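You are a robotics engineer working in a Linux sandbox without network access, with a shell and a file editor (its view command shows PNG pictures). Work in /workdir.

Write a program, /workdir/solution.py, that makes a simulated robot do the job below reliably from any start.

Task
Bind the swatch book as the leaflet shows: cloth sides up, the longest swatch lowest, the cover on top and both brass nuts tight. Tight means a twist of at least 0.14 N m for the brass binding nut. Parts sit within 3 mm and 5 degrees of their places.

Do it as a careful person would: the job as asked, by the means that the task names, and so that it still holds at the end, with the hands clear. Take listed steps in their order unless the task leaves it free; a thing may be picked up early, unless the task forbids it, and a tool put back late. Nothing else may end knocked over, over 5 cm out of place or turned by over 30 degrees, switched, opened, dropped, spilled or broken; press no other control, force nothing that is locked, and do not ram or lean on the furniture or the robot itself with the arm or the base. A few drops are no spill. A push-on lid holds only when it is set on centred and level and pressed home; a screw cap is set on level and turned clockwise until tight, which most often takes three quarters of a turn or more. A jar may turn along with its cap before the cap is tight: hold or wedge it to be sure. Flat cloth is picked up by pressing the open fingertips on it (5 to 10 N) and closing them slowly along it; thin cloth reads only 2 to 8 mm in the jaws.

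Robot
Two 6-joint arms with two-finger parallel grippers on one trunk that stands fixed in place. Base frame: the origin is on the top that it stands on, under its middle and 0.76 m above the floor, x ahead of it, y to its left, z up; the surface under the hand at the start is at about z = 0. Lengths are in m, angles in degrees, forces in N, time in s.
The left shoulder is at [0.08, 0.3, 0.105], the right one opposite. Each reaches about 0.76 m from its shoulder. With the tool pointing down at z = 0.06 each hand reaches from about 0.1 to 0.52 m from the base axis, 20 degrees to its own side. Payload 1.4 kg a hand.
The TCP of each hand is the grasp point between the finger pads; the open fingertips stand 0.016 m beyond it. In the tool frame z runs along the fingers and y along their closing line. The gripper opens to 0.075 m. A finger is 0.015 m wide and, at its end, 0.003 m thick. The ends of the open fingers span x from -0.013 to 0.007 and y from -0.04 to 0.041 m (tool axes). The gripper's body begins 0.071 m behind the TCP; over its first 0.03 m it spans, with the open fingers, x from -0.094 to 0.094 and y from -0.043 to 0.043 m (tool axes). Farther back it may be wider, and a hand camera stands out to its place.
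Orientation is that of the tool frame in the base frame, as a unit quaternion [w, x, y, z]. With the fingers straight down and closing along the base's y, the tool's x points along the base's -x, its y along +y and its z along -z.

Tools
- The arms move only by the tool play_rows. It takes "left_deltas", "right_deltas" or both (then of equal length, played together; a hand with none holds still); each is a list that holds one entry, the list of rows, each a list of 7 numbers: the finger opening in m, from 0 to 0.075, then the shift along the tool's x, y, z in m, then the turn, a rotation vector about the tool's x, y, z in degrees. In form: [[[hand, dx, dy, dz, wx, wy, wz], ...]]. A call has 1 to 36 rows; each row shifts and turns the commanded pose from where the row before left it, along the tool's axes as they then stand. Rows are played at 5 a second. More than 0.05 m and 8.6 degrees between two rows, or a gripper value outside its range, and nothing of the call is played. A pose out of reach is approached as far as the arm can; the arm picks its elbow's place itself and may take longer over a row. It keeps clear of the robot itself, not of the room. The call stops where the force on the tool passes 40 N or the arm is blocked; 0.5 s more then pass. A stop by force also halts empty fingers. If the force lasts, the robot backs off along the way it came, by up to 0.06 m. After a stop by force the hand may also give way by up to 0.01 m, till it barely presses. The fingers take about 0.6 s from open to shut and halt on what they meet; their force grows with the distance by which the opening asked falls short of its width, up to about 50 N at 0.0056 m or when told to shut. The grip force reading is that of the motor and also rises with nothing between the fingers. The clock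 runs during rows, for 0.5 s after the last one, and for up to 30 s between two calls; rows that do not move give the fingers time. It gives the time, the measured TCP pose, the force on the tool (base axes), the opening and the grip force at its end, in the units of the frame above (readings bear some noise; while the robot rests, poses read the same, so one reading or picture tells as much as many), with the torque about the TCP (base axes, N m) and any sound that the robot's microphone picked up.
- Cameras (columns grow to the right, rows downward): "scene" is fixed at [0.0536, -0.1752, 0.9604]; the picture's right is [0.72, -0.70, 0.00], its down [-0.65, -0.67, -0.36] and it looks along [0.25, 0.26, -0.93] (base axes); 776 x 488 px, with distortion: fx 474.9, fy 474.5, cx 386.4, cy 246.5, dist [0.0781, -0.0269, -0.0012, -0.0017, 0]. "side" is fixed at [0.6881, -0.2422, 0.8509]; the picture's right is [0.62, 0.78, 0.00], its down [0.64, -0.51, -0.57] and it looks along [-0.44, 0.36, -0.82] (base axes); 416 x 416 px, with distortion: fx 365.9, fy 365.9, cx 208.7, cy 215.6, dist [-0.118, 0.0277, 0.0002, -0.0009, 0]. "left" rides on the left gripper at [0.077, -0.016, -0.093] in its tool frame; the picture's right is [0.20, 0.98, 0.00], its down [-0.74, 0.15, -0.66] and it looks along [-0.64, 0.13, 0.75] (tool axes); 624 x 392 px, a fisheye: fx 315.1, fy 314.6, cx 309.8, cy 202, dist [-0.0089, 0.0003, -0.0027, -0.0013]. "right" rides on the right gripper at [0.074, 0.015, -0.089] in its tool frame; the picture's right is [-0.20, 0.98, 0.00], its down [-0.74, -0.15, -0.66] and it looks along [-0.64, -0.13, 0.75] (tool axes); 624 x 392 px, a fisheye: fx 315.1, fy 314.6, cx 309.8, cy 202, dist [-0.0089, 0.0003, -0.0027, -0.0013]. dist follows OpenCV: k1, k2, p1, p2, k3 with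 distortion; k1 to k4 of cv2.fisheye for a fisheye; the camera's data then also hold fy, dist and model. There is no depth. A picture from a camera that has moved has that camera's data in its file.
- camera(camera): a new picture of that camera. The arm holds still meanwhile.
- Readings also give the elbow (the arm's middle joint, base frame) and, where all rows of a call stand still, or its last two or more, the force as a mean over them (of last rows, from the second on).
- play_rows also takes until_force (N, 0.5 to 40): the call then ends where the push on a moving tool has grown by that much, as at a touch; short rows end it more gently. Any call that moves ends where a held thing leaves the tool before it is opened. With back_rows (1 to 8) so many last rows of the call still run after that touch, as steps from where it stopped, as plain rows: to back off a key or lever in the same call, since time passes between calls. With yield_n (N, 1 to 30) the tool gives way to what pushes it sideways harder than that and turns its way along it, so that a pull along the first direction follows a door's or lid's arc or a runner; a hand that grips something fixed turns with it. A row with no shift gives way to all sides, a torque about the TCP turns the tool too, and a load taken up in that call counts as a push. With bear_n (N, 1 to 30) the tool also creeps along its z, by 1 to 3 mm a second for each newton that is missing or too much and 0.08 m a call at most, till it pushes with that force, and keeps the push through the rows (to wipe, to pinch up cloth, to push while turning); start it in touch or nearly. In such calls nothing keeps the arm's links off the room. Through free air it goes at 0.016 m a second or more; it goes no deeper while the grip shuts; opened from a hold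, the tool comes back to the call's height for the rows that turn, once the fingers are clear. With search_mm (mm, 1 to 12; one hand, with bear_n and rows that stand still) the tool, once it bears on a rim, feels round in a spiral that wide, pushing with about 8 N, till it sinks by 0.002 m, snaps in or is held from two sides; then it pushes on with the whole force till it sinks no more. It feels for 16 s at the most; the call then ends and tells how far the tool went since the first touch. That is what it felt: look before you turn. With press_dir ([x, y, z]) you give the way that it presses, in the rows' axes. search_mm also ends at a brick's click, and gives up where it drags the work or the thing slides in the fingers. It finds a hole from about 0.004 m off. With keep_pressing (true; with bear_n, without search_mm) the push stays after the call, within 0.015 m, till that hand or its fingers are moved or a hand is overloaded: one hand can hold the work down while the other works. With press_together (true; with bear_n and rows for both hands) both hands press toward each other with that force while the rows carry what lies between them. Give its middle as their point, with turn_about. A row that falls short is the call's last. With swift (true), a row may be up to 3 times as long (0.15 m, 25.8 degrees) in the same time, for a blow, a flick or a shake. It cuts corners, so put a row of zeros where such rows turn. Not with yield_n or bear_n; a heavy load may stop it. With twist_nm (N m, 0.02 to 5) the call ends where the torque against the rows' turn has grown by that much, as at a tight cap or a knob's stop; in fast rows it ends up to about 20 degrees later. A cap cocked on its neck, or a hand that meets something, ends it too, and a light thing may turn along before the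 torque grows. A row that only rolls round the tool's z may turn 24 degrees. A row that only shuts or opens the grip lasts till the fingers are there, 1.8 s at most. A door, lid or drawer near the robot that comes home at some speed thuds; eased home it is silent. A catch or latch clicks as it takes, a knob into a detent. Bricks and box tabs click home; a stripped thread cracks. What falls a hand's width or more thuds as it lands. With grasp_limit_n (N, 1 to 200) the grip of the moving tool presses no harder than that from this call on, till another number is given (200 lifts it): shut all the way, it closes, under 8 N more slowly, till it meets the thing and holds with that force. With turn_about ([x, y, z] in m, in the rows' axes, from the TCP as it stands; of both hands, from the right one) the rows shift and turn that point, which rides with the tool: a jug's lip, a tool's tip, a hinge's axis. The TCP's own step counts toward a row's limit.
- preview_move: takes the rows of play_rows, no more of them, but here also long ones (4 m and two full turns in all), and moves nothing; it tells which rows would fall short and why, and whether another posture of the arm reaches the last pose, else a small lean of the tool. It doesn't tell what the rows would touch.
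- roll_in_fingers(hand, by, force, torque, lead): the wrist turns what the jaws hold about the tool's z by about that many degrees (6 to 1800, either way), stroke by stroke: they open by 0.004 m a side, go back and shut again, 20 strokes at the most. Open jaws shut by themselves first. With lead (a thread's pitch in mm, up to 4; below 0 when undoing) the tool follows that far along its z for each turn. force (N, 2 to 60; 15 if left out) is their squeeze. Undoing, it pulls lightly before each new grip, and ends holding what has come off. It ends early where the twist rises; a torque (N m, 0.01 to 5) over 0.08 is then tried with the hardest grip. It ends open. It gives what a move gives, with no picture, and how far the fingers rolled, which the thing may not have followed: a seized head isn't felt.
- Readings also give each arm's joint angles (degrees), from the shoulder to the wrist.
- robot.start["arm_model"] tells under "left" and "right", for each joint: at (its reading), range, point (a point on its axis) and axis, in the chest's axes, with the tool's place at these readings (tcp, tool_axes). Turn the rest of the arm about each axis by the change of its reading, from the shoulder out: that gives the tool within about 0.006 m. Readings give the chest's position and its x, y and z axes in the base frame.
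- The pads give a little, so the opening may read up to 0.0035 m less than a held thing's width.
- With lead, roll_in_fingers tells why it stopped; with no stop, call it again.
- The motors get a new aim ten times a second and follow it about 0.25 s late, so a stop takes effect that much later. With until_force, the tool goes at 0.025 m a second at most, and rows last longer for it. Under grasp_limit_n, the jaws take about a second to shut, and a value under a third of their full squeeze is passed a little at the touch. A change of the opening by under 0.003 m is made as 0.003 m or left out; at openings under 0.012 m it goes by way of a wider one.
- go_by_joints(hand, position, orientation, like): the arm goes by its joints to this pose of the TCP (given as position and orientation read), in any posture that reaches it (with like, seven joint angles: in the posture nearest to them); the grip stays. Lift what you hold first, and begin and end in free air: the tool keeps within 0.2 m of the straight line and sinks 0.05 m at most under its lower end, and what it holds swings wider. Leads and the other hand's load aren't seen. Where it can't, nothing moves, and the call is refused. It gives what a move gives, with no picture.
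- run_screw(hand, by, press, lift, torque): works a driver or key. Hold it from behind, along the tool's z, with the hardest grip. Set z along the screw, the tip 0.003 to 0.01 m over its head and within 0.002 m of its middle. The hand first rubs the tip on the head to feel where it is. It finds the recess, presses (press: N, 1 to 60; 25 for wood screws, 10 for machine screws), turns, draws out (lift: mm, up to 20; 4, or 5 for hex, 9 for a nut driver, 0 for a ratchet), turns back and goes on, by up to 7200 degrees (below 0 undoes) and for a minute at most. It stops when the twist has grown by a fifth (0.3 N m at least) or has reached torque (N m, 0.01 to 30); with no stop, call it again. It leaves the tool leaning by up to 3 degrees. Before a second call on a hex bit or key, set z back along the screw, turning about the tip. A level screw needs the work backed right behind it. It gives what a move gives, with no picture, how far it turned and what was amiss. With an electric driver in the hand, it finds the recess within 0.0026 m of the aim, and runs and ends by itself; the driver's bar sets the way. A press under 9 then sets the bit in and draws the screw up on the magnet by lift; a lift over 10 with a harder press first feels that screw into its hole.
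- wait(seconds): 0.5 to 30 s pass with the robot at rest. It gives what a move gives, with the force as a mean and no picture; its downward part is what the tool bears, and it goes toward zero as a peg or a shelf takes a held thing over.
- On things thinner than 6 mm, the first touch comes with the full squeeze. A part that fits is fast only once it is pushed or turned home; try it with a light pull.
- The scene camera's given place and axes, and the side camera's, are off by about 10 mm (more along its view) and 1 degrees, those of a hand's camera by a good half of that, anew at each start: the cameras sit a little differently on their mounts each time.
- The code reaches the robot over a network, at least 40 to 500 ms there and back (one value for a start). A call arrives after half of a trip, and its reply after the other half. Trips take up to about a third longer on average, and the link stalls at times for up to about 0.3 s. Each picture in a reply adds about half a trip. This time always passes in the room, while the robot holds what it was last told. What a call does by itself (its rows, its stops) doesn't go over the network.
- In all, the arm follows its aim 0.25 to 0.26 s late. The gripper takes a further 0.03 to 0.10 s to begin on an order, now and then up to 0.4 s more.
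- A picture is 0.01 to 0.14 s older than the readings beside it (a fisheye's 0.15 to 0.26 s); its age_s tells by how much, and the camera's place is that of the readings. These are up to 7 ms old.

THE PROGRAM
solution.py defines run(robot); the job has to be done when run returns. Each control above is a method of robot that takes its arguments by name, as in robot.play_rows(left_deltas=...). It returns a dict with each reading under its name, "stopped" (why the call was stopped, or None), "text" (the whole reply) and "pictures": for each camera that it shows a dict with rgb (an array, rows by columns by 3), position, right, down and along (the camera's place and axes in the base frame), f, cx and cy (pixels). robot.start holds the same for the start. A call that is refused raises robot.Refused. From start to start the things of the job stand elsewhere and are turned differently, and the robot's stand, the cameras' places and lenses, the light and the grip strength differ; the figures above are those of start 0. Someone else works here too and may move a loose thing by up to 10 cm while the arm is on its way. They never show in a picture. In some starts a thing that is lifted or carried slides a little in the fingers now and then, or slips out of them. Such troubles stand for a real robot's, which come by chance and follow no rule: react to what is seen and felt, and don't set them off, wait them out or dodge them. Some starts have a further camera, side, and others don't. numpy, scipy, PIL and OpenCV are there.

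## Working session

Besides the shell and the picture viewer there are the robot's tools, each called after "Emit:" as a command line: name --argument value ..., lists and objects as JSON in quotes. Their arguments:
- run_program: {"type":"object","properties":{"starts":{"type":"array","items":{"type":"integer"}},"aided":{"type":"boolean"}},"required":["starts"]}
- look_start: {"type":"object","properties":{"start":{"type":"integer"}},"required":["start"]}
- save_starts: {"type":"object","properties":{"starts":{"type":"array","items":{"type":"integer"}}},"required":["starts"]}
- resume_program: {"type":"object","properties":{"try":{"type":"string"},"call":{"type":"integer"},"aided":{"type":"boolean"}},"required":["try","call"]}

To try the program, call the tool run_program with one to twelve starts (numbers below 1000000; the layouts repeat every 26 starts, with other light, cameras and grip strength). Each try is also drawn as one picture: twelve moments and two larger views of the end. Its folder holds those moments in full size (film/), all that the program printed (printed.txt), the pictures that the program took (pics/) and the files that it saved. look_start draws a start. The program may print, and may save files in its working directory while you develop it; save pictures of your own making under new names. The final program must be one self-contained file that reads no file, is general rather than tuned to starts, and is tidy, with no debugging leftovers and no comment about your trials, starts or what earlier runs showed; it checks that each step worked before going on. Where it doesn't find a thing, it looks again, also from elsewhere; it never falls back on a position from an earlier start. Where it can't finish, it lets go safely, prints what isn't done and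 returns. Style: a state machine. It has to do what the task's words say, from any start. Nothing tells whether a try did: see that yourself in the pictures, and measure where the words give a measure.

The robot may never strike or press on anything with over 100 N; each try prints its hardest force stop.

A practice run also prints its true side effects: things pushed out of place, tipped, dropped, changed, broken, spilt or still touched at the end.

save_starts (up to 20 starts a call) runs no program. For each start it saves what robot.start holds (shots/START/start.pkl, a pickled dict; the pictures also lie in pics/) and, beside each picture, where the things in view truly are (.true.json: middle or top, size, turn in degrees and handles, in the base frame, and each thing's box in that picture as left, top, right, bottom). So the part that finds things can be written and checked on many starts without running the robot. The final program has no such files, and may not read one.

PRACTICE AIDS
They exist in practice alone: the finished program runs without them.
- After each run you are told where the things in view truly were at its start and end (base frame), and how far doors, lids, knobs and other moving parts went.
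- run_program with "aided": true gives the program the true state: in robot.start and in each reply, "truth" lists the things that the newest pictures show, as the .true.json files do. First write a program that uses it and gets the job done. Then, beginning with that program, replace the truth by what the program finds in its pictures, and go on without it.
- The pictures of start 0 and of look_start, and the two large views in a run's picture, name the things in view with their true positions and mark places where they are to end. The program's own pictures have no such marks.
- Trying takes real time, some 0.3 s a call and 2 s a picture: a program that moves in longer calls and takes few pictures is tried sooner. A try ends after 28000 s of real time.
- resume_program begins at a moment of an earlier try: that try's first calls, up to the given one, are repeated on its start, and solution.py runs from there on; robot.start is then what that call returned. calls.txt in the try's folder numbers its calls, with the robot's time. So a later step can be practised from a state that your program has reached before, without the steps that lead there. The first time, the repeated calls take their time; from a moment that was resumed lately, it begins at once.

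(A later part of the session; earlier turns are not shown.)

```bash
cd /workdir; cat src/f_binder.py | head -420
```

```text
# --------------------------------------------------------------------------------------------
# The job, as a state machine: each state does one step, checks it and returns the next state
# --------------------------------------------------------------------------------------------

VIEWPOINTS = [(side, np.radians(joints)) for side, joints in (
    ("left", (68, 8, 67, 85, 90, -25)), ("left", (55, -10, 85, 85, 90, -40)), ("left", (20, -20, 95, 85, 90, -70)),
    ("left", (-12, -20, 95, 85, 90, -100)), ("left", (-40, -15, 90, 85, 90, -110)), ("left", (-5, -20, 95, 85, 90, -10)),
    ("left", (15, -20, 95, 85, 90, 90)), ("right", (-55, -10, 85, 85, 90, 40)), ("right", (-25, -20, 95, 85, 90, -90)),
    ("right", (-10, -20, 95, 85, 90, 80)))]
VIEWPOINT_CHANGE = np.radians((-8, 5, -5, 0, 0, 7))
NUDGES = np.array([(0, 0), (0, 0), (-2.5, 0), (2.5, 0), (0, -2.5), (0, 2.5)]) * MM
WIGGLE = np.vstack([arc((0, 0, -5.5 * MM), 2.5 * MM, 10)[:, :3], (0, 0, -6.5 * MM)])
MOST_SETBACKS, MOST_STEPS = 8, 150


class Binder:
    def __init__(self, robot):
        self.robot = robot
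        self.arms = {side: Arm(robot, side) for side in ("left", "right")}
        self.arm = self.arms["left"]
        self.todo = [Plate(layer) for layer in range(len(LENGTHS))] + [Nut(post) for post in (0, 1)]
        self.done = []
        self.spots, self.rests, self.failed = [], [], []
        self.back = np.eye(4)
        self.plan = self.held = self.first_held = self.nut = None
        self.surveys = self.steps = self.setbacks = self.presses = self.turns = self.twists = 0
        self.at_book = False

    def run(self):
        state = self.prepare
        while self.todo and self.setbacks <= MOST_SETBACKS and self.steps <= MOST_STEPS:
            self.steps += 1
            try:
                state = state()
            except (Setback, self.robot.Refused) as trouble:
                print(f"Setback with {self.part.name}: {trouble}")
                self.setbacks += 1
                self.failed += [self.plan] if self.plan else []
                state = self.recover
        self.finish()

    @property
    def part(self):
        return self.todo[0]

    @property
    def layers(self):
        return min(len(self.done), len(LENGTHS))

    def book(self, arm=None):
        return (arm or self.arm).jig @ self.back

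    # Looking

    def other(self, arm):
        return next(other for other in self.arms.values() if other is not arm)

    def use(self, arm):
        """Make this the working arm, with the other one out of the way."""
        self.other(arm).park()
        self.arm = arm

    def pictures_all_round(self):
        change = VIEWPOINT_CHANGE * (0, 1, -1)[self.surveys % 3]
        self.surveys += 1
        for side, joints in VIEWPOINTS:
            self.use(self.arms[side])
            self.arm.swing(joints + change)
            yield self.arm.look()
        self.arm.park()
        for camera in {"scene", "side"} & set(self.robot.start["pictures"]):
            yield Picture(self.robot.camera(camera=camera)["pictures"][camera])

    def is_bound(self, spot, eye):
        """Whether a sight is that of the book itself."""
        if spot.length == 0:
            places = [self.book() @ part.seat for part in self.done[len(LENGTHS):]]
        elif abs(np.sin(yaw_of(spot.frame) - yaw_of(self.book()))) < 0.2:
            places = [self.book() @ shift(x, 0, stack_top(self.layers)) for x in np.arange(-0.03, 0.13, 0.01)]
        else:
            places = []
        ray = (spot.frame - eye)[:3, 3] / spot.distance
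        return any(np.linalg.norm(np.cross(ray, (place - eye)[:3, 3])) < 8 * MM + 0.025 * spot.distance
                   and (spot.distance > 0.28 or spot.frame[2, 3] < place[2, 3] + 20 * MM) for place in places)

    def notice(self, picture, finders, height=0.012):
        """Note the loose parts in a picture; nearer sights overrule farther ones."""
        seen = []
        for spot in (spot for find in finders for spot in find(picture, height)):
            if spot.frame[0, 3] > LEAFLET_FOOT + 0.035 or self.is_bound(spot, picture.eye):
                continue
            same = [old for old in self.spots if (old.length == 0) == (spot.length == 0)
                    and apart(old.frame, spot.frame) < 0.015 + 0.04 * max(old.distance, spot.distance)]
            if not any(old in seen or (np.isnan(old.length), old.distance) < (np.isnan(spot.length), spot.distance)
                       for old in same):
                self.spots = [old for old in self.spots if old not in same] + [spot]
                seen.append(spot)
        return seen

    def forget(self, frame):
        self.spots = [spot for spot in self.spots
                      if apart(spot.frame, frame) > 0.03 or spot.mismatch(self.part) == np.inf]

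    def see_book(self, picture, parts):
        """Calibrate on the jig, and measure the posts: the book's back has some play in it."""
        arm, camera = self.arm, inverse(picture.eye)
        hiding = [] if self.held is None else [carry(inverse(arm.mount) @ self.held, self.part.body)]
        bound = [carry(camera @ self.book() @ part.seat, part.body) for part in parts]
        fit = picture.fit(jig_outline, camera @ arm.jig, spread(DEG, DEG, 4 * MM, 3 * MM), 6, picture.without(*hiding, *bound))
        if fit.share() > 0.65 and fit.count() > 30:
            arm.learn(picture, fit)
        layers = min(len(parts), len(LENGTHS))
        if layers == len(LENGTHS):
            cover = parts[layers - 1]
            fit = picture.fit(cover.outline, inverse(picture.eye) @ self.book() @ cover.seat,
                              spread(DEG, DEG, 2 * MM, 2 * MM), 4, picture.without(*hiding, *bound[layers:]))
            if cover.shows(fit):
                arm.learn(picture, fit, cover.seat[2, 3])
        if len(parts) - layers == len(HOLES):
            return
        outline = partial(posts_outline, stack_top(layers), range(len(parts) - layers, len(HOLES)))
        mask = picture.without(*hiding)
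        guess = inverse(picture.eye) @ self.book()
        start = picture.best_shift(outline, guess, np.eye(3)[:2], 4 * MM, 0.5 * MM, mask)
        doubt = spread(0.1 * DEG, DEG, 2 * MM, 0.2 * MM)
        fit = max((picture.fit(outline, guess, doubt, 3, mask, frame) for frame in (guess, start)), key=lambda fit: fit.score)
        if fit.share() > 0.65 and fit.count() > 14:
            seen = inverse(arm.jig) @ picture.eye @ fit.in_camera @ shift(z=POST_TOP)
            self.back = levelled(seen, 0)

    def measure_held(self, picture):
        """Measure how the part lies in the fingers, for it may have slid or swung; tell whether it shows."""
        arm, part = self.arm, self.part
        mask = picture.clear if isinstance(part, Plate) else picture.lens
        guess, pads = inverse(arm.mount) @ self.held, inverse(self.held) @ PADS
        lever = adjoint(pads)
        doubt = lever @ np.diag(np.square([1.5 * DEG, 20 * DEG, 1.5 * DEG, 15 * MM, 1.5 * MM, 15 * MM])) @ lever.T
        starts = [guess] + [picture.best_shift(part.outline, guess @ pads @ turn(y=swing * DEG) @ inverse(pads),
                                               pads[:3, [0, 2]].T, 12 * MM, MM, mask) for swing in (0, -7, 7, -15, 15, -25, 25)]
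        fit = max((picture.fit(part.outline, guess, doubt, 4, mask, start) for start in starts), key=lambda fit: fit.score)
        if part.shows(fit):
            expected = inverse(arm.mount) @ self.first_held
            slide = np.linalg.norm((fit.in_camera - expected)[:3, 3])
            mostly_down = spread(1, 1, 0.5 * MM + 0.1 * slide, 0.5 * MM + slide)
            self.held = arm.mount @ fit.drawn_to(expected, mostly_down, part.size_doubt)
        return part.shows(fit)

    def see_held(self):
        picture = self.arm.look()
        if not (self.is_holding() and self.measure_held(picture)):
            raise Setback("it is not in the fingers as it should be")
        return picture

    def see_nut(self, height_doubt):
        """Measure the nut on its post; tell whether it is there."""
        picture, part = self.arm.look(), self.part
        to_go = max(0.0, THREAD_TURNS - self.turns) * THREAD_PITCH
        expected = inverse(picture.eye) @ self.book() @ part.seat @ shift(z=to_go)
        starts = [expected @ shift(z=height) for height in np.arange(-4, 9, 2) * MM]
        fit = max((picture.fit(part.outline, start, spread(DEG, 0.1 * DEG, 2 * MM, 2 * MM), 5, picture.lens) for start in starts),
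                  key=lambda fit: fit.score)
        nut = picture.eye @ fit.drawn_to(expected, spread(1, 1, 1.2 * MM, height_doubt), part.size_doubt)
        self.nut = levelled(nut, nut[2, 3])
        return part.shows(fit) and apart(nut, self.book() @ part.seat) < 5 * MM

    def is_holding(self):
        return self.arm.jaws == 0 and abs(self.arm.opening - self.part.width) < 5 * MM

    # Planning

    def room(self, apart_from=None):
        """The room between what is known to stand on the bench, save the part at this frame."""
        points = [carry(self.arm.jig @ shift(JIG_MIDDLE), patch((-0.125, 0.125), 0.043)), *self.rests,
                  patch((-0.06, 0.06), 0.06), patch((LEAFLET_FOOT + 0.01, LEAFLET_FOOT + 0.02), 0.6)]
        points += [arm.points[0] + patch((-0.06, 0.04), 0.1) for arm in self.arms.values()]
        points += [spot.footprint() for spot in self.spots
                   if apart_from is None or apart(spot.frame, apart_from) > 10 * MM]
        return Room(np.vstack(points))

    def is_clear(self, arm, *goals):
        """Whether the robot itself, with the other arm parked, lets the hand go to these poses and a little nearer."""
        nearer, other = shift(*-5 * MM * unit(arm.outward(goals[-1]))), self.other(arm)
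        away = [] if other.is_parked else other.sketch(other.FOLDED, other.parked)
        there = arm.sketch(*(arm.posture(nearer @ goal)[0] for goal in goals))
        rows = {f"{other.side}_deltas": [away + [[other.jaws] + [0] * 6] * len(there)],
                f"{arm.side}_deltas": [[[arm.jaws] + [0] * 6] * len(away) + there]}
        return "would meet" not in self.robot.preview_move(**rows)["text"]

    def entry(self, arm, held):
        """Where the part is when it just touches the tips of its posts; None if the arm cannot work there."""
        part = self.part
        seat = self.book(arm) @ part.seat
        if tilt_of(held @ DOWNWARD) > 26 * DEG or abs(inverse(held)[0, 3] - part.middle) > 22 * MM:
            return None
        for yaw in sweep(arm, seat, held)[:-8] if isinstance(part, Nut) else [yaw_of(seat)]:
            entry = flat(*seat[:2, 3], POST_TOP + part.height, yaw)
            if arm.reaches(levelled(entry, seat[2, 3]) @ inverse(held), shift(z=0.03) @ entry @ inverse(held)):
                return entry
        return None

    def plans(self, frame, room, kept=None):
        """All ways to take the part from this place, the best first. A cost of 1 is a degree of lean."""
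        plans = []
        for (turned, grip, cost), arm in product(self.part.grips(frame, room), self.arms.values()):
            plan = Plan(arm, turned, grip)
            cost += 2.5 * overreach(arm, plan.tool) / MM + 0.25 * stretch(arm, plan.tool) / MM
            cost += 3 * (arm is not self.arm) + 30 * (kept is not None and not plan.is_like(kept))
            cost += 55 * max(0, sum(map(plan.is_like, self.failed)) - 1)
            plans += [(cost + 0.25 * stretch(arm, arm.jig @ self.part.seat @ grip) / MM, plan),
                      (cost + 50, replace(plan, direct=False))]
        return [plan for _, plan in sorted(plans, key=itemgetter(0))]

    def works(self, plan):
        arm, tool = plan.arm, plan.tool
        stations = view_of(arm, self.part, plan.frame, plan.grip), shift(z=0.035) @ tool, tool, shift(z=0.075) @ tool
        return (arm.reaches(*stations) and not (plan.direct and self.entry(arm, inverse(plan.grip)) is None)
                and self.is_clear(arm, *stations))

    def free_places(self, room):
        """Where the part could lie on the bench, first with much room, near the jig and in line with it."""
        part, jig, places = self.part, self.arm.jig, []
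        middles = np.array(list(product(np.arange(0.12, 0.47, 0.015), np.arange(-0.1, 0.4, 0.02), [0])))
        for yaw in np.arange(-165, 181, 15) * DEG:
            turned = flat(0, 0, part.height, yaw_of(jig) + yaw) @ shift(-part.middle)
            rooms = np.minimum(room.around(middles[:, None] + carry(turned, part.footprint)), 35 * MM)
            costs = 0.05 * np.linalg.norm(middles - jig[:3, 3], axis=1) + 0.005 * abs(yaw) - rooms
            places += [(costs[index], shift(*middles[index]) @ turned) for index in np.flatnonzero(rooms > 10 * MM)]
        return [place for _, place in sorted(places, key=itemgetter(0))]

    def stopovers(self, arm, held, handy):
        """The free places where this arm can set the part down; from handy ones the next grip can bind it."""
        room = self.room()
        for place in self.free_places(room):
            stations = shift(z=0.08) @ place @ inverse(held), place @ inverse(held)
            if not overreach(arm, stations[1]) and arm.reaches(*stations):
                onward = [plan for plan in self.plans(place, room) if plan.direct][:20]
                if (not handy or any(map(self.works, onward))) and self.is_clear(arm, *stations):
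                    yield place

    def plan_for(self, frame, kept=None):
        """The best plan that works; at a pinch, one that only gets the part to another place."""
        detours = []
        for plan in self.plans(frame, self.room(frame), kept):
            if (plan.direct or not any(map(plan.is_like, detours))) and self.works(plan):
                if plan.direct or next(self.stopovers(plan.arm, inverse(plan.grip), True), None) is not None:
                    return plan
                detours.append(plan)
        if not detours:
            self.forget(frame)
            raise Setback("no arm can take it from where it lies")
        return detours[0]

    # States: getting ready

    def prepare(self):
        for arm in self.arms.values():
            if not arm.learn_mount(arm.picture_from(self.robot.start["pictures"][arm.side])):
                arm.swing(arm.FOLDED)
                arm.learn_mount(arm.look())
        return self.locate_jig

    def locate_jig(self):
        for picture in chain([Picture(self.robot.start["pictures"]["scene"])], self.pictures_all_round()):
            if fit := find_jig(picture):
                for arm in self.arms.values():
                    arm.first_jig = levelled(picture.eye @ fit.in_camera, 0)
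                self.calibrate_on_jig(self.arms["left"])
                return self.survey
        raise Setback("the jig is not to be seen")

    def calibrate_on_jig(self, arm):
        self.use(arm)
        views = [(x, y, yaw + back) for back in (0, 180) for x, y, yaw in ((0, 0, 0), (0.01, 0.03, 35), (0.01, -0.03, -30))]
        for x, y, yaw in views:
            view = arm.jig @ flat(x + 0.1 * (abs(yaw) > 90), y, 0.11, yaw * DEG) @ DOWNWARD
            if arm.jig_sights < 3 and arm.reaches(view):
                arm.swing_to(view)
                picture = arm.look()
                if fit := find_jig(picture):
                    arm.learn(picture, fit)
        if not arm.jig_sights:
            raise Setback("the jig is not where it seemed to be")

    def survey(self):
        """Look all round: at first for the whole kit, later only for the part that is missing."""
        if self.setbacks > MOST_SETBACKS / 2:
            self.spots = []
        from_scratch = not self.spots
        for picture in self.pictures_all_round():
            self.notice(picture, (find_plates, find_nuts))
            found = any(spot.mismatch(self.part) < 6 * MM for spot in self.spots)
            if found and (not from_scratch or sum(np.isfinite(spot.length) for spot in self.spots) >= len(self.todo)):
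                break
        if all(spot.mismatch(self.part) == np.inf for spot in self.spots):
            raise Setback("it is not to be seen")
        return self.choose

    # States: fetching a part

    def choose(self):
        spot = min(self.spots, key=lambda spot: spot.mismatch(self.part) + 0.01 * spot.distance, default=None)
        if spot is None or spot.mismatch(self.part) == np.inf:
            return self.survey
        self.plan = self.plan_for(spot.frame if spot.distance < 0.28 else levelled(spot.frame, self.part.levels[-1]))
        return self.approach

    def approach(self):
        """Look at the part from close by: it may be another one, or have been moved."""
        part, plan, arm = self.part, self.plan, self.plan.arm
        if plan.direct and not arm.jig_sights:
            self.calibrate_on_jig(arm)
        self.use(arm)
        arm.jaws = part.gap
        arm.swing_to(view_of(arm, part, plan.frame, plan.grip))
        picture = arm.look()
        self.forget(plan.frame)
        seen = self.notice(picture, [part.find], max(0.012, plan.frame[2, 3] - 0.004))
        spot = min((spot for spot in seen if spot.mismatch(part) < 6 * MM), key=lambda spot: apart(spot.frame, plan.frame), default=None)
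        if spot is None:
            raise Setback("it is not where it was seen")
        if apart(spot.frame, plan.frame) > 0.04:
            return self.choose
        spot.frame = self.measure(picture, spot.frame, ROUGHLY)
        self.plan = self.plan_for(spot.frame, plan)
        return self.grasp if self.plan.is_like(plan) and (arm.jig_sights or not self.plan.direct) else self.approach

    def measure(self, picture, frame, doubt):
        """The part's pose from a near picture; one that lies level also calibrates the arm."""
        part, guess = self.part, inverse(picture.eye) @ frame
        starts = guess, picture.best_shift(part.outline, guess, np.eye(3)[:2], 8 * MM, MM)
        fit = max((picture.fit(part.outline, guess, doubt, 5, start=start) for start in starts), key=lambda fit: fit.score)
        if not part.shows(fit):
            raise Setback("it is no longer under the hand")
        frame = picture.eye @ fit.in_camera
        level = min(part.levels, key=lambda level: abs(level - frame[2, 3]))
        if abs(level - frame[2, 3]) < 7 * MM and tilt_of(frame) < 7 * DEG:
            if isinstance(part, Plate):
                self.arm.learn(picture, fit, level)
            expected = inverse(picture.eye) @ levelled(frame, level)
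            frame = picture.eye @ fit.drawn_to(expected, spread(1, 1, 1, MM), part.size_doubt)
            if abs(level - frame[2, 3]) < 3 * MM and (isinstance(part, Nut) or tilt_of(frame) < 3 * DEG):
                frame = levelled(frame, (level + frame[2, 3]) / 2)
        return frame

    def grasp(self):
        arm, part, plan = self.arm, self.part, self.plan
        above, close = (arm.posture(shift(z=height) @ plan.tool)[0] for height in (0.035, 0.018))
        arm.travel(arm.curve(arm.joints, above) + [close], 2)
        frame = self.measure(arm.look(), plan.frame, spread(DEG, DEG, 4 * MM, 2 * MM))
        arm.glide(shift(z=0.012) @ frame @ plan.grip, frame @ plan.grip, step=4 * MM)
        self.forget(frame)
        arm.set_jaws(0.0, grasp_limit_n=part.squeeze)
        if not self.is_holding():
            raise Setback("the fingers did not close on it")
        self.held = self.first_held = inverse(arm.tool) @ frame
        if isinstance(part, Plate) and frame[2, 3] > REST_TOP:
            self.rests.append(carry(frame @ shift(part.middle), patch((-0.04, 0.04), 0.042)))
        arm.glide(shift(z=0.01) @ arm.tool, arm.raised(), step=0.015)
        return self.line_up if plan.direct else self.set_down

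    def set_down(self):
        """Put the part on a free place of the bench, or else back where it lay, to be taken anew."""
        arm, part = self.arm, self.part
        self.at_book = False
        self.measure_held(arm.look())
        held = upright(self.held, 22 * DEG)
        place = next(chain(self.stopovers(arm, held, True), self.stopovers(arm, held, False), [self.plan.frame]))
        arm.swing_to(shift(z=0.075) @ place @ inverse(held))
        self.measure_held(arm.look())
        self.lower_and_let_go(place, place[2, 3] - part.height)
        arm.rise(0.02)
        self.notice(arm.look(), [part.find])
        if all(spot.mismatch(part) > 6 * MM or apart(spot.frame, place) > 0.03 for spot in self.spots):
            self.spots.append(Spot(part.length, place, 0.2))
        return self.choose

    def lower_and_let_go(self, place, floor):
        """Lower the part onto its place, or as near as the fingertips allow above this height."""
        arm = self.arm
        tool = place @ inverse(upright(self.held, 26 * DEG))
        tool = shift(z=max(0.0, floor - fingertip_height(tool))) @ tool
        arm.glide(blend(tool, arm.tool, 0.25), step=6 * MM, hold=0)
        arm.glide(tool, step=3 * MM)
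        arm.set_jaws(self.part.width + 12 * MM)
        self.held = None

    # States: binding it

    def line_up(self):
        """Carry the part to beside its posts, where the camera sees past it, and measure both."""
        arm, part = self.arm, self.part
        picture = self.see_held()
        entry = self.over_posts((0, 0)) @ self.held
        mask = picture.without(carry(inverse(arm.mount) @ self.held, part.body))
        posts = np.array([(HOLES[post] + x, y, z) for post in part.posts for x, y in ((-5 * MM, 0), (5 * MM, 0), (0, -5 * MM), (0, 5 * MM))
                          for z in (POST_TOP - 10 * MM, POST_TOP)])

        def worth(offset):
            eye = beside(offset) @ arm.mount
            in_view = picture.sample(mask, picture.project(carry(inverse(eye) @ self.book(), posts)), cv2.INTER_NEAREST)
            slant = apart(eye, entry) / (eye[2, 3] - POST_TOP)
            return in_view.mean() - 3 * np.hypot(*offset) - 0.2 * slant

        def beside(offset):
            return entry @ shift(*offset, 14 * MM) @ inverse(self.held)

        offsets = sorted(product(np.arange(-0.06, 0.031, 0.015), np.arange(-0.06, 0.061, 0.01)), key=worth, reverse=True)
        view = beside(next(offset for offset in offsets if arm.reaches(beside(offset), shift(z=0.015) @ beside(offset))))
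        arm.swing_to(shift(z=0.015) @ view)
        self.at_book = True
        arm.glide(view, step=8 * MM, hold=2)
        self.see_book(self.see_held(), self.done)
        return self.thread

    def over_posts(self, nudge):
        """The tool's pose at which the part, nudged sideways, just touches the tips of its posts."""
        entry = self.entry(self.arm, self.held)
        if entry is None:
            raise Setback("it has slid too far in the fingers")
        return entry @ shift(*nudge) @ inverse(self.held)
```

```bash
cd /workdir; sed -n 420,620p src/f_binder.py
```

```text
        return entry @ shift(*nudge) @ inverse(self.held)

    def is_threaded(self):
        self.see_held()
        bores = carry(self.arm.tool @ self.held, [(x, 0, -self.part.height) for x in self.part.bores])
        return bores[:, 2].max() < POST_TOP - self.part.sink

    def thread(self):
        """Lower the part over the tips of its posts, wiggling it if need be, until they have entered it."""
        arm = self.arm
        for nudge in NUDGES:
            tool = self.over_posts(nudge)
            arm.glide(shift(z=10 * MM) @ tool, shift(z=4 * MM) @ tool, step=8 * MM)
            self.see_book(self.see_held(), self.done)
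            tool = self.over_posts(nudge)
            arm.settle(shift(z=3 * MM) @ tool)
            for points in ([WIGGLE[-1]], WIGGLE):
                arm.glide(*(shift(*point) @ tool for point in points), step=1.7 * MM, hold=2)
                if self.is_threaded():
                    return self.lay_down if isinstance(self.part, Plate) else self.start_nut
            arm.glide(shift(z=12 * MM) @ arm.tool, step=4 * MM)
        raise Setback("it does not go onto the posts")

    def lay_down(self):
        self.lower_and_let_go(self.book() @ self.part.seat, stack_top(self.layers) + 0.5 * MM)
        return self.inspect

    def view_book(self, grip):
        """Draw the open hand back from the book and take a picture of the part's place."""
        arm, part = self.arm, self.part
        arm.jaws = part.gap
        view = view_of(arm, part, self.book() @ part.seat, grip)
        arm.glide(shift(z=max(0.0, view[2, 3] - arm.tool[2, 3])) @ arm.tool, view, hold=2)
        return arm.look()

    def lies_flat(self, picture):
        """Whether the plate's ends show at its place, and its sides or its holes too."""
        part, guess = self.part, inverse(picture.eye) @ self.book() @ self.part.seat
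        starts = guess, picture.best_shift(part.outline, guess, np.eye(3)[:2], 1.5 * MM, 0.5 * MM)
        doubt = spread(0.3 * DEG, 0.7 * DEG, 0.8 * MM, 0.4 * MM)
        fit = max((picture.fit(part.outline, guess, doubt, 3, start=start) for start in starts), key=lambda fit: fit.score)
        error = np.abs(carry(inverse(guess) @ fit.in_camera, part.body) - part.body).max(0)
        return (all(error < (3 * MM, 4 * MM, 2.5 * MM)) and fit.share("spine", "end") > 0.4
                and (fit.share("hole 0", "hole 1") > 0.4 or fit.share("near", "far") > 0.8))

    def inspect(self):
        part = self.part
        picture = self.view_book(self.plan.grip)
        self.see_book(picture, self.done + [part])
        if self.lies_flat(picture):
            return self.tick_off()
        loose = self.notice(picture, [find_plates], stack_top(self.layers) + 5 * MM)
        if self.presses >= 2 or any(spot.mismatch(part) < 6 * MM for spot in loose):
            self.at_book = False
            raise Setback("it is not in its place")
        return self.press

    def press(self):
        """Push a plate that hangs on the posts down, with a fingertip on either side of them."""
        arm = self.arm
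        self.presses += 1
        tool = self.book() @ self.part.seat @ shift(-self.part.middle, 0, 0) @ self.plan.grip
        tool = shift(z=self.part.seat[2, 3] + MM - fingertip_height(tool)) @ tool
        arm.jaws = 32 * MM
        arm.glide(shift(z=POST_TOP - self.part.seat[2, 3] + 15 * MM) @ tool)
        arm.follow(arm.straight(tool, step=4 * MM), until_force=12)
        arm.glide(shift(z=POST_TOP - self.part.seat[2, 3] + 15 * MM) @ tool)
        return self.inspect

    def tick_off(self):
        self.done.append(self.todo.pop(0))
        self.steps = self.setbacks = self.presses = self.turns = self.twists = 0
        self.at_book, self.plan, self.failed = False, None, []
        return self.choose

    # States: screwing a nut on

    def turn_nut(self, step, **options):
        """Shut the fingers on the nut and turn it clockwise as far as the wrist goes."""
        arm, held = self.arm, inverse(self.arm.tool) @ self.nut
        held[1, 3] = 0
        yaws = sweep(arm, self.nut, held)
        room = wrapped(yaw_of(self.nut) - yaws.mean()) + np.ptp(yaws) / 2 if len(yaws) else 0
        if room < 20 * DEG:
            raise Setback("the arm cannot turn it")
        angles = np.linspace(0, room, int(np.ceil(room / step)) + 1)[1:]
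        tools = [self.nut @ flat(0, 0, -0.5 * MM - THREAD_PITCH * angle / (2 * np.pi), -angle) @ inverse(held) for angle in angles]
        arm.jaws, roll = 0.0, arm.joints[-1]
        arm.follow(arm.straight(*tools, angle=step + DEG), 1, **options)
        self.turns += abs(arm.joints[-1] - roll) / (2 * np.pi)
        self.nut = arm.tool @ held
        if not self.is_holding():
            raise Setback("the fingers did not close on it")

    def start_nut(self):
        nut, self.held, self.turns = self.arm.tool @ self.held, None, 0
        self.nut = levelled(nut, nut[2, 3])
        self.turn_nut(8 * DEG, grasp_limit_n=30)
        return self.wind_back

    def wind_back(self):
        """Let go of the nut and turn the wrist back round it."""
        arm, part = self.arm, self.part
        if arm.stopped:
            arm.let_go(part.turning_gap)
        nut = levelled(self.nut, max(self.nut[2, 3], part.seat[2, 3]))
        grip, yaws = part.turning_grip(arm, nut)
        first = yaws.mean() + wrapped(yaw_of(arm.tool @ inverse(grip)) - yaws.mean())
        steps = np.linspace(first, yaws[0], int(abs(yaws[0] - first) / (18 * DEG)) + 2)
        path = arm.straight(*(flat(*nut[:3, 3], yaw) @ grip for yaw in steps), angle=19 * DEG)
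        arm.jaws = part.turning_gap
        if not arm.follow(path, 2, swift=True):
            raise Setback("the open fingers were stopped beside it")
        arm.retrim(path[-1])
        if not self.see_nut(1.2 * MM):
            raise Setback("it is not on its post")
        self.nut = flat(*self.nut[:3, 3], yaw_of(arm.tool @ inverse(grip)))
        return self.run_down if self.turns < THREAD_TURNS - 1 else self.tighten

    def run_down(self):
        """A quick stroke, with a grip so light that it slips rather than forces the thread."""
        self.turn_nut(16 * DEG, grasp_limit_n=self.part.light_squeeze, swift=True)
        return self.wind_back

    def tighten(self):
        """Slow strokes with a firm grip, until two in a row have ended because the twist rose enough."""
        arm, part = self.arm, self.part
        if self.turns > 2.5 * THREAD_TURNS:
            self.turns = THREAD_TURNS - 2
            raise Setback("it does not get tight")
        twist_nm = part.ample_twist if self.turns < 1.6 * THREAD_TURNS else part.least_twist
        self.turn_nut(6 * DEG, grasp_limit_n=part.squeeze, twist_nm=twist_nm)
        self.twists = self.twists + 1 if "torque" in (arm.reply["stopped"] or "") else 0
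        return self.check_nut if self.twists >= 2 else self.wind_back

    def check_nut(self):
        """A tight nut must also be down on the cover."""
        arm, part = self.arm, self.part
        arm.let_go(part.turning_gap)
        if not self.see_nut(10 * MM) or self.nut[2, 3] > part.seat[2, 3] + 3.5 * MM:
            raise Setback("it is stiff, but not down on the cover")
        arm.rise()
        return self.tick_off()

    def revisit_nut(self):
        """Look whether the nut has stayed on its post, and if so bring the fingers round it again."""
        arm, part = self.arm, self.part
        grip, yaws = part.turning_grip(arm, self.book() @ part.seat)
        arm.jaws = part.turning_gap
        arm.swing_to(shift(z=0.04) @ flat(*(self.book() @ part.seat)[:3, 3], yaws[0]) @ grip)
        if not self.see_nut(10 * MM):
            self.at_book = False
            return self.recover
        tool = flat(*self.nut[:3, 3], yaws[0]) @ grip
        arm.glide(shift(z=0.015) @ tool, tool, step=5 * MM)
        return self.wind_back

    # States: ending

    def recover(self):
        """Get the hand free, and find out where the part is now."""
        arm = self.arm
        if self.held is not None and self.is_holding():
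            arm.rise()
            return self.set_down
        self.held = None
        arm.let_go(self.part.gap)
        arm.rise()
        if not self.arms["left"].jig_sights:
            return self.locate_jig
        if self.at_book:
            return self.inspect if isinstance(self.part, Plate) else self.revisit_nut
        self.notice(arm.look(), [self.part.find])
        return self.choose

    def finish(self):
        """Put down what the hand still holds, get both hands clear, and tell how far the job is."""
        arm, steps = self.arm, []
        if self.todo:
            steps += [arm.rise, self.set_down] if self.held is not None and self.is_holding() else []
            steps += [partial(arm.let_go, self.part.gap), arm.rise]
        for step in steps + [arm.park, self.other(arm).park]:
            try:
                step()
            except (Setback, self.robot.Refused) as trouble:
                print(f"While clearing the hands: {trouble}")
        print("Not done: " + ", ".join(part.name for part in self.todo) if self.todo else "The book is bound.")


def run(robot):
    Binder(robot).run()
```

```bash
cd /workdir; cat src/d_arm.py src/e_parts.py
```

```text
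# --------------------------------------------------------------------------------------------
# An arm: kinematics, calibration from what its camera sees, and motion
# --------------------------------------------------------------------------------------------

class Setback(Exception):
    """A step did not work as meant."""


class Arm:
    JOINTS = [0, 1, 3, 4, 5, 6]
    # Calibration: joint offsets, joint sag per lever, camera mount, the jig's x, y and yaw.
    PRIOR = np.r_[np.zeros(6), 0, -0.03, -0.03, -0.15, -0.15, 0, np.zeros(9)]
    PRIOR_SPREAD = np.r_[[0.025] * 6, 1e-6, 0.05, 0.05, 0.15, 0.15, 1e-6, [0.008] * 3, [0.006] * 3, 0.02, 0.02, 0.03]
    FRICTION = 0.2 * DEG
    FOLDED = np.radians((0, -20, 95, 85, 90, 0))
    PLAY = spread(0.12 * DEG, 0.12 * DEG, 0.6 * MM, 0.4 * MM)

    def __init__(self, robot, side):
        self.robot, self.side = robot, side
        start = robot.start
        model = start["arm_model"][side]
        chest = pose(np.array(start["chest axes"]).T, start["chest position"])
        self.home = np.radians(model["at"])[self.JOINTS]
        self.limits = np.radians(model["range"])[self.JOINTS]
        self.points = carry(chest, np.array(model["point"])[self.JOINTS])
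        axes = np.array(model["axis"])[self.JOINTS] @ chest[:3, :3].T
        self.axes = axes / np.linalg.norm(axes, axis=1, keepdims=True)
        self.home_tool = chest @ pose(Rotation.from_matrix(np.array(model["tool_axes"]).T).as_matrix(), model["tcp"])
        self.parked = self.FOLDED + (60 * DEG * np.sign(self.points[0, 1] * self.axes[0, 2]), 0, 0, 0, 0, 0)
        self.take(start)
        self.command = self.read_tool
        self.trim = np.zeros(6)
        self.jaws = self.sent_jaws = WIDE_OPEN
        self.stopped = False
        self.nominal_mount = inverse(self.read_tool) @ camera_pose(start["pictures"][side])
        self.calibration = self.PRIOR.copy()
        self.sightings = []
        self.mount_fits = []
        self.first_jig = None

    # Kinematics

    def chain(self, joints):
        """The tool's pose, and each joint's twist in the base frame."""
        frame, twists = np.eye(4), np.empty((6, 6))
        for index, (point, axis, angle) in enumerate(zip(self.points, self.axes, joints - self.home)):
            (x, y, z), (a, b, c) = frame[:3, :3] @ point + frame[:3, 3], frame[:3, :3] @ axis
            twists[:, index] = a, b, c, y * c - z * b, z * a - x * c, x * b - y * a
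            rotation = cv2.Rodrigues(axis * angle)[0]
            frame = frame @ pose(rotation, point - rotation @ point)
        return frame @ self.home_tool, twists

    def levers(self, joints):
        tool, twists = self.chain(joints)
        x, y, _ = carry(tool, (-0.04, 0, -0.12))
        return twists[5] + twists[0] * y - twists[1] * x

    def true_chain(self, joints):
        return self.chain(joints + self.calibration[:6] + self.calibration[6:12] * self.levers(joints))

    def solve(self, goal, joints, chain=None):
        """Joints near the given ones that put the tool at the goal, and how far they miss it."""
        joints, scale = joints.copy(), np.repeat([0.2, 1.0], 3)
        for _ in range(25):
            tool, twists = (chain or self.true_chain)(joints)
            error = untwist(inverse(tool) @ goal) * scale
            if np.linalg.norm(error) < 2e-5:
                break
            jacobian = (adjoint(inverse(tool)) @ twists) * scale[:, None]
            step = np.linalg.solve(jacobian.T @ jacobian + 2e-5 * np.eye(6), jacobian.T @ error)
            joints += step * min(1.0, 0.4 / (np.abs(step).max() + 1e-9))
        return joints, np.linalg.norm(error)

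    def outward(self, frame):
        """The level way from the arm's base to a frame."""
        return (frame[:3, 3] - self.points[0]) * (1, 1, 0)

    def rough_posture(self, goal):
        bearing = np.arctan2(*self.outward(goal @ shift(-0.044, 0, -0.185))[1::-1])
        roll = wrapped(yaw_of(goal) - bearing - np.pi)
        return np.r_[bearing * np.sign(self.axes[0, 2]), np.radians([25, 80, 70, 90]), roll * np.sign(self.axes[5, 2])]

    def posture(self, goal):
        """The elbow-up joints for a tool pose, and the angle by which they keep off their limits."""
        joints, miss = self.solve(goal, self.rough_posture(goal))
        room = np.minimum(joints - self.limits[:, 0], self.limits[:, 1] - joints) - (0, 0, 12 * DEG, 0, 0, 0)
        return joints, room.min() if miss < 0.5 * MM else -np.inf

    def reaches(self, *goals):
        return (all(abs(self.rough_posture(goal)[5]) < self.limits[5, 1] + 15 * DEG for goal in goals)
                and all(self.posture(goal)[1] > 2 * DEG for goal in goals))

    # Calibration

    @property
    def mount(self):
        return self.nominal_mount @ twist(self.calibration[12:18])

    @property
    def jig(self):
        x, y, yaw = self.calibration[18:]
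        return self.first_jig @ flat(x, y, 0, yaw)

    @property
    def jig_sights(self):
        return sum(sighting[-1] is None for sighting in self.sightings)

    @property
    def tool(self):
        return self.true_chain(self.joints)[0]

    def learn_mount(self, picture):
        """Find the camera's place on the hand from the fingers in its picture."""
        outline, guess = partial(finger_outline, self.opening), inverse(self.nominal_mount)
        lever = adjoint(self.nominal_mount)
        doubt = lever @ np.diag(self.PRIOR_SPREAD[12:18] ** 2) @ lever.T
        starts = [picture.best_shift(outline, shift(z=depth) @ guess, guess[:2, :3], 11 * MM, MM, picture.lens)
                  for depth in np.arange(-15, 16, 6) * MM]
        fit = max((picture.fit(outline, guess, doubt, 6, picture.lens, start) for start in starts), key=Fit.count)
        if min(fit.share("one"), fit.share("other")) < 0.6:
            return False
        self.mount_fits.append((untwist(guess @ inverse(fit.in_camera)), lever.T @ fit.information @ lever))
        self.calibrate()
        return True

    def learn(self, picture, fit, height=None):
        """Calibrate with a sight of the jig, or of a thing that lies level at a known height."""
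        noise = np.linalg.inv(fit.information + np.linalg.inv(spread(0.5, 0.5, 0.1, 0.1))) + self.PLAY
        if height is not None:
            noise += spread(0.15 * DEG, 1.0, 1.0, 0.3 * MM)
        self.sightings.append((picture.joints, self.levers(picture.joints), fit.in_camera, np.linalg.inv(noise), height))
        self.calibrate()
        picture.eye = self.true_chain(picture.joints)[0] @ self.mount

    def calibrate(self):
        for _ in range(3):
            normal = np.diag(self.PRIOR_SPREAD ** -2)
            gradient = normal @ (self.calibration - self.PRIOR)
            for value, information in self.mount_fits:
                normal[12:18, 12:18] += information
                gradient[12:18] += information @ (self.calibration[12:18] - value)
            for joints, levers, in_camera, information, height in self.sightings:
                tool, twists = self.chain(joints + self.calibration[:6] + self.calibration[6:12] * levers)
                seen = tool @ self.mount @ in_camera
                error = untwist(inverse(self.jig if height is None else levelled(seen, height)) @ seen)
                moves = adjoint(inverse(seen)) @ twists
                jig_moves = -np.eye(6)[:, [3, 4, 2]] * (height is None)
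                jacobian = np.hstack([moves, moves * levers, adjoint(inverse(in_camera)), jig_moves])
                weight = information / max(1.0, np.sqrt(error @ information @ error / 12))
                normal += jacobian.T @ weight @ jacobian
                gradient += jacobian.T @ weight @ error
            self.calibration = self.calibration - np.linalg.solve(normal, gradient)

    # Readings

    def take(self, reply):
        side = self.side
        w, x, y, z = reply[f"{side}_orientation"]
        self.read_tool = pose(Rotation.from_quat([x, y, z, w]).as_matrix(), reply[f"{side}_position"])
        rough = np.radians(reply[f"{side}_joint angles"])[self.JOINTS]
        self.joints = self.solve(self.read_tool, rough, self.chain)[0]
        self.opening = reply[f"{side}_opening"]
        self.force = np.array(reply.get(f"{side}_mean force", reply[f"{side}_wrist_force"]))
        self.reply = reply

    def picture_from(self, data):
        picture = Picture(data, self.tool @ self.mount)
        picture.joints = self.joints
        camera = inverse(self.mount)
        bodies = [box_edges((-0.09, 0.012), (-0.07, 0.07), (-0.1, -0.066))]
        corner = FINGER_EDGES + (0, self.opening / 2, 0)
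        base = np.array([[6 * MM, self.opening / 2, -0.056], corner[5] + (0, 2 * MM, -9 * MM), corner[5] + (-0.05, 0, -0.02)])
        for part in (corner[[0, 1, 2, 3, 4]], np.vstack([corner[[1, 2, 4, 5]], base])):
            bodies += [part, part * (1, -1, 1)]
        picture.clear = picture.without(*(carry(camera, body) for body in bodies))
        return picture

    def look(self):
        return self.picture_from(self.robot.camera(camera=self.side)["pictures"][self.side])

    # Motion

    def row(self, start, end):
        step = untwist(inverse(start) @ end)
        return [float(value) for value in (self.jaws, *step[3:], *np.degrees(step[:3]))]

    def play(self, poses, hold, **options):
        """Set the jaws, then lead the command through these poses (as read); tell whether it got to the last."""
        frames = [self.command] * (1 if self.jaws == self.sent_jaws else 2)
        most = 20 * DEG if options.get("swift") else 8.4 * DEG
        for goal in poses:
            last, step = frames[-1], untwist(inverse(frames[-1]) @ goal)
            count = max(1, int(np.ceil(max(np.linalg.norm(step[:3]) / most, np.linalg.norm(step[3:]) / 0.045))))
            frames += [blend(last, goal, (index + 1) / count) for index in range(count)]
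        frames += frames[-1:] * hold
        return all(self.play_rows(frames[first:first + 37], **options) for first in range(0, len(frames) - 1, 36))

    def play_rows(self, frames, **options):
        rows = [self.row(start, end) for start, end in zip(frames, frames[1:])]
        self.take(self.robot.play_rows(**{f"{self.side}_deltas": [rows]}, **options))
        lag = untwist(inverse(frames[-1]) @ self.read_tool)
        self.stopped = bool(self.reply["stopped"] or "out of reach" in self.reply["text"]
                            or np.linalg.norm(lag[3:]) > 0.025 or np.linalg.norm(lag[:3]) > 6 * DEG)
        self.command, self.sent_jaws = frames[-1], self.jaws
        if self.stopped:
            self.resync()
        return not self.stopped

    def resync(self):
        """Infer the command from where the arm rests."""
        self.command = self.chain(self.joints + self.trim)[0]

    def follow(self, path, hold=1, **options):
        """Move along a path of joints, leading each by what its friction would make it trail."""
        poses = []
        for last, joints in zip([self.joints] + path, path):
            lead = self.trim + self.FRICTION * np.clip((joints - last) / (0.1 * DEG), -1, 1)
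            poses.append(self.chain(np.clip(joints + lead, *(self.limits + (DEG, -DEG)).T))[0])
        return self.play(poses, hold, **options)

    def retrim(self, joints):
        self.trim = np.clip(self.trim + 0.4 * (joints - self.joints), -1.5 * DEG, 1.5 * DEG)

    def straight(self, *goals, step=0.02, angle=8.01 * DEG):
        """The path of joints for straight lines through true tool poses."""
        path, last = [self.joints], self.tool
        for goal in goals:
            way = untwist(inverse(last) @ goal)
            count = max(1, int(np.ceil(max(np.linalg.norm(way[:3]) / angle, np.linalg.norm(way[3:]) / step))))
            for index in range(count):
                path.append(self.solve(blend(last, goal, (index + 1) / count), path[-1])[0])
            last = goal
        return path[1:]

    def curve(self, first, final, pace=1):
        """The path of joints round the arm's base, with the tool's height changing evenly."""
        start, goal = self.true_chain(first)[0], self.true_chain(final)[0]
        steps = max(np.abs(final - first).max() / (6.5 * DEG), np.linalg.norm((goal - start)[:3, 3]) / 0.028) + 1
        path = []
        for share in np.linspace(0, 1, int(steps / pace) + 2)[1:]:
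            share -= 0.3 * np.sin(2 * np.pi * share) / (2 * np.pi)
            joints = first + share * (final - first)
            frame = self.true_chain(joints)[0]
            frame[0, 3] = min(frame[0, 3], max(start[0, 3], goal[0, 3], LEAFLET_FOOT - 0.08))
            frame[2, 3] = max(frame[2, 3], start[2, 3] + share * (goal[2, 3] - start[2, 3]))
            path.append(self.solve(frame, joints)[0])
        return path

    def route(self, *postures, pace=1):
        """The path of joints through free air to these postures; a low hand rises first, a parked one turns in."""
        path = [self.joints]
        if self.tool[2, 3] < TRAVEL - 0.015:
            path += self.straight(self.raised(), step=0.02 * pace)
        for posture in (self.FOLDED,) * self.is_parked + postures:
            path += self.curve(path[-1], posture, pace)
        return path[1:]

    def sketch(self, *postures):
        """The route to these postures as a few long rows, for a preview."""
        poses = [self.chain(joints + self.trim)[0] for joints in self.route(*postures, pace=5)]
        return [self.row(start, end) for start, end in zip([self.command] + poses, poses)]

    def travel(self, path, hold):
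        if not self.follow(path, hold):
            raise Setback(f"the {self.side} arm was stopped: {self.reply['stopped'] or 'it fell short'}")

    def glide(self, *goals, step=0.02, hold=1):
        self.travel(self.straight(*goals, step=step), hold)

    def swing(self, *postures):
        self.travel(self.route(*postures), 2)
        self.retrim(postures[-1])

    def swing_to(self, goal):
        self.swing(self.posture(goal)[0])

    def raised(self):
        return shift(z=max(0.0, TRAVEL - self.tool[2, 3])) @ self.tool

    def rise(self, step=8 * MM):
        """Lift the hand to its travelling height; aslant, toward open ground, if the robot itself is in the way."""
        try:
            self.glide(self.raised(), step=step)
        except Setback:
            if "would meet" not in self.reply["text"]:
                raise
            self.glide(shift(*0.03 * unit((0.25, 0, 0) - self.outward(self.tool))) @ self.raised(), step=step)

    @property
    def is_parked(self):
        return bool(np.abs(self.joints - self.parked).max() < 5 * DEG)

    def park(self):
        if not self.is_parked:
            self.swing(self.FOLDED, self.parked)

    def miss(self, goal):
        return np.linalg.norm(untwist(inverse(self.tool) @ goal) * (0.03, 0.03, 0.03, 1, 1, 0.5))

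    def settle(self, goal, tolerance=0.6 * MM, tries=4):
        """Nudge the tool, in free air, until it rests on the goal."""
        for _ in range(tries):
            if self.miss(goal) < tolerance:
                break
            self.glide(goal)
            self.retrim(self.solve(goal, self.joints)[0])

    def set_jaws(self, opening, **options):
        self.jaws, self.sent_jaws = opening, None
        self.play([], 0, **options)

    def let_go(self, opening):
        strained = self.stopped
        self.set_jaws(opening)
        if strained:
            self.resync()
# --------------------------------------------------------------------------------------------
# The parts, and how the hand takes them. A grip is the tool's pose in the part's frame.
# --------------------------------------------------------------------------------------------

def stack_top(layers):
    return BACK_TOP + layers * THICKNESS


def pinch(x, depth, yaw, pitch):
    """The grip that has the fingertips this deep below the part's top face."""
    return flat(x, 0, -depth, yaw) @ DOWNWARD @ turn(y=pitch) @ shift(z=-FINGERTIP)


def fingertip_height(tool):
    return carry(tool, FINGER_EDGES[:2])[:, 2].min()


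class Room:
    """A map of how far each place on the bench is from the nearest of some points."""
    CELL = 3 * MM

    def __init__(self, points):
        self.map = np.ones([int((high - low) / self.CELL) for low, high in BENCH], np.uint8)
        self.map[self.cells(points)] = 0
        self.map = cv2.distanceTransform(self.map, cv2.DIST_L2, 5) * self.CELL

    def cells(self, points):
        return tuple(np.clip((points[..., axis] - low) / self.CELL, 0, self.map.shape[axis] - 1).astype(int)
                     for axis, (low, _) in enumerate(BENCH))

    def around(self, points):
        return self.map[self.cells(points)].min(-1)


class Plate:
    """A swatch or the cover; `layer` counts up from the book's back."""
    width, height, gap, squeeze, size_doubt = WIDTH, THICKNESS, WIDE_OPEN, 25, 0.002
    levels = (THICKNESS, REST_TOP + THICKNESS)
    posts, bores, sink = (0, 1), HOLES, 3.2 * MM
    find = staticmethod(find_plates)

    def __init__(self, layer):
        self.length = LENGTHS[layer]
        self.name = "the cover" if self.length == LENGTHS[-1] else f"the swatch of {self.length / MM:.0f} mm"
        self.middle = SPINE + self.length / 2
        self.seat = shift(z=stack_top(layer + 1))
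        self.outline = partial(plate_outline, self.length)
        self.body = box_edges((SPINE, SPINE + self.length), (-WIDTH / 2, WIDTH / 2), (-THICKNESS, 0))
        self.footprint = patch((SPINE, SPINE + self.length), WIDTH / 2 + 12 * MM)

    def grips(self, frame, room):
        """Across the plate, from either end, with their costs: the best reach between the rest's rails."""
        deep = min(THICKNESS + 3 * MM, (frame @ shift(self.middle))[2, 3] + 0.5 * MM)
        for offset, pitch, yaw in product((0, -0.03, 0.03, -0.05, 0.05), (0, -8, 8, -15, 15, -21, 21), (0, np.pi)):
            if abs(offset) < self.length / 2 - 0.012:
                grip = pinch(self.middle + offset, THICKNESS if abs(offset) == 0.03 else deep, yaw, pitch * DEG)
                yield frame, grip, abs(pitch) + 18 * bool(offset) - 20 * abs(offset)

    def shows(self, fit):
        edges = "near", "far", "spine", "end"
        return fit.share("near", "far") > 0.7 and fit.share(*edges) > 0.7 and fit.count(*edges) > 35


class Nut:
    """A binding nut, for the post with this index."""
    length, width, height, gap, squeeze, size_doubt = 0.0, 2 * NUT_RADIUS, NUT_HEIGHT, 40 * MM, 200, 0.025
    turning_gap, light_squeeze, ample_twist, least_twist = 35 * MM, 15, 0.22, 0.16
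    levels, middle, depth, bores, sink = (NUT_HEIGHT,), 0.0, 10.5 * MM, (0.0,), 2.4 * MM
    find, outline = staticmethod(find_nuts), staticmethod(nut_outline)
    body = np.vstack([arc((0, 0, z), NUT_RADIUS, 16)[:, :3] for z in (-NUT_HEIGHT, 0)])
    footprint = patch((-NUT_RADIUS, NUT_RADIUS), NUT_RADIUS)

    def __init__(self, post):
        self.name = ("the first nut", "the second nut")[post]
        self.posts = (post,)
        self.seat = shift(HOLES[post], 0, stack_top(len(LENGTHS)) + NUT_HEIGHT)

    def grips(self, frame, room):
        """From all sides, with their costs: the best keep the fingers off other things."""
        fingers = np.array(list(product((-8 * MM, 4 * MM, 16 * MM), (-25 * MM, 25 * MM), [0])))
        for yaw in np.arange(0, 360, 15) * DEG:
            turned = flat(*frame[:3, 3], yaw)
            cramped = max(0.0, 15 * MM - room.around(carry(turned, fingers)))
            for pitch in (0, -10, 10, -20, 20, -30, 30):
                yield turned, pinch(0, self.depth, 0, pitch * DEG), abs(pitch) + 4 * cramped / MM + 3 * abs(np.cos(yaw))

    def turning_grip(self, arm, frame):
        """The grip that allows this arm the longest stroke on the post, and the yaws of that stroke."""
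        grips = [pinch(0, self.depth, 0, pitch * DEG) for pitch in (0, -8, 8)]
        grip, yaws = max(((grip, sweep(arm, frame, inverse(grip))) for grip in grips), key=lambda option: min(len(option[1]), 18))
        if len(yaws) < 4:
            raise Setback("the arm cannot turn it")
        return grip, yaws

    def shows(self, fit):
        return fit.share("rim") > 0.6 and fit.share("rim", "bore") > 0.55 and fit.count() > 35


def view_of(arm, part, frame, grip):
    """The tool's pose, drawn back from a grip and kept off the arm's base, at which its camera sees the whole part."""
    back = np.sign(grip[0, 0]) * max(0.0, part.length / 2 - 0.04)
    off_middle = (grip @ shift(z=FINGERTIP))[0, 3] - part.middle
    view = frame @ shift(back - off_middle) @ grip @ shift(z=-0.07)
    outward = arm.outward(view)
    return shift(*outward * max(0.0, 0.14 / np.linalg.norm(outward) - 1)) @ view


def overreach(arm, tool):
    """How far hand and wrist stand out past the leaflet, which leans back, and what stands upright to its right."""
    x, y, z = np.vstack([carry(tool, HAND), carry(tool, WRIST) + WRIST_BULGE * unit(arm.outward(tool))]).T
    past, beside = x - LEAFLET_FOOT, arm.jig[1, 3] - LEAFLET_SIDE - y
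    return max(0.0, *(past - LEAFLET_LEAN * z), *np.minimum(past, beside))


def stretch(arm, tool):
    """How far a pose lies beyond the arm's easy reach."""
    return max(0.0, np.linalg.norm(arm.outward(tool)) - 0.45)


def upright(held, most):
    """The hold as it would be if the part had swung no farther than this between the pads."""
    swing = np.arctan2(-held[0, 2], -held[2, 2])
    return PADS @ turn(y=np.clip(swing, -most, most) - swing) @ inverse(PADS) @ held


def sweep(arm, axis, held):
    """The yaws, clockwise, through which this arm can turn a nut on an axis without letting go."""
    middle = np.arctan2(*arm.outward(axis)[1::-1])
    yaws = middle + np.arange(104, -105, -8) * DEG
    good = np.r_[0, [arm.reaches(flat(*axis[:3, 3], yaw) @ inverse(held)) for yaw in yaws], 0]
    first, last = max(np.flatnonzero(np.diff(good)).reshape(-1, 2), key=np.ptp, default=(0, 0))
    return yaws[first:last]


@dataclass
class Plan:
    """How to take a part: directly to its posts, or else to a stopover on the bench, for another grip."""
    arm: Arm
    frame: np.ndarray
    grip: np.ndarray
    direct: bool = True

    @property
    def tool(self):
        return self.frame @ self.grip

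    def is_like(self, other):
        return (self.arm is other.arm and apart(self.frame, other.frame) < 0.045
                and angle_between(self.tool, other.tool) < 35 * DEG)
```

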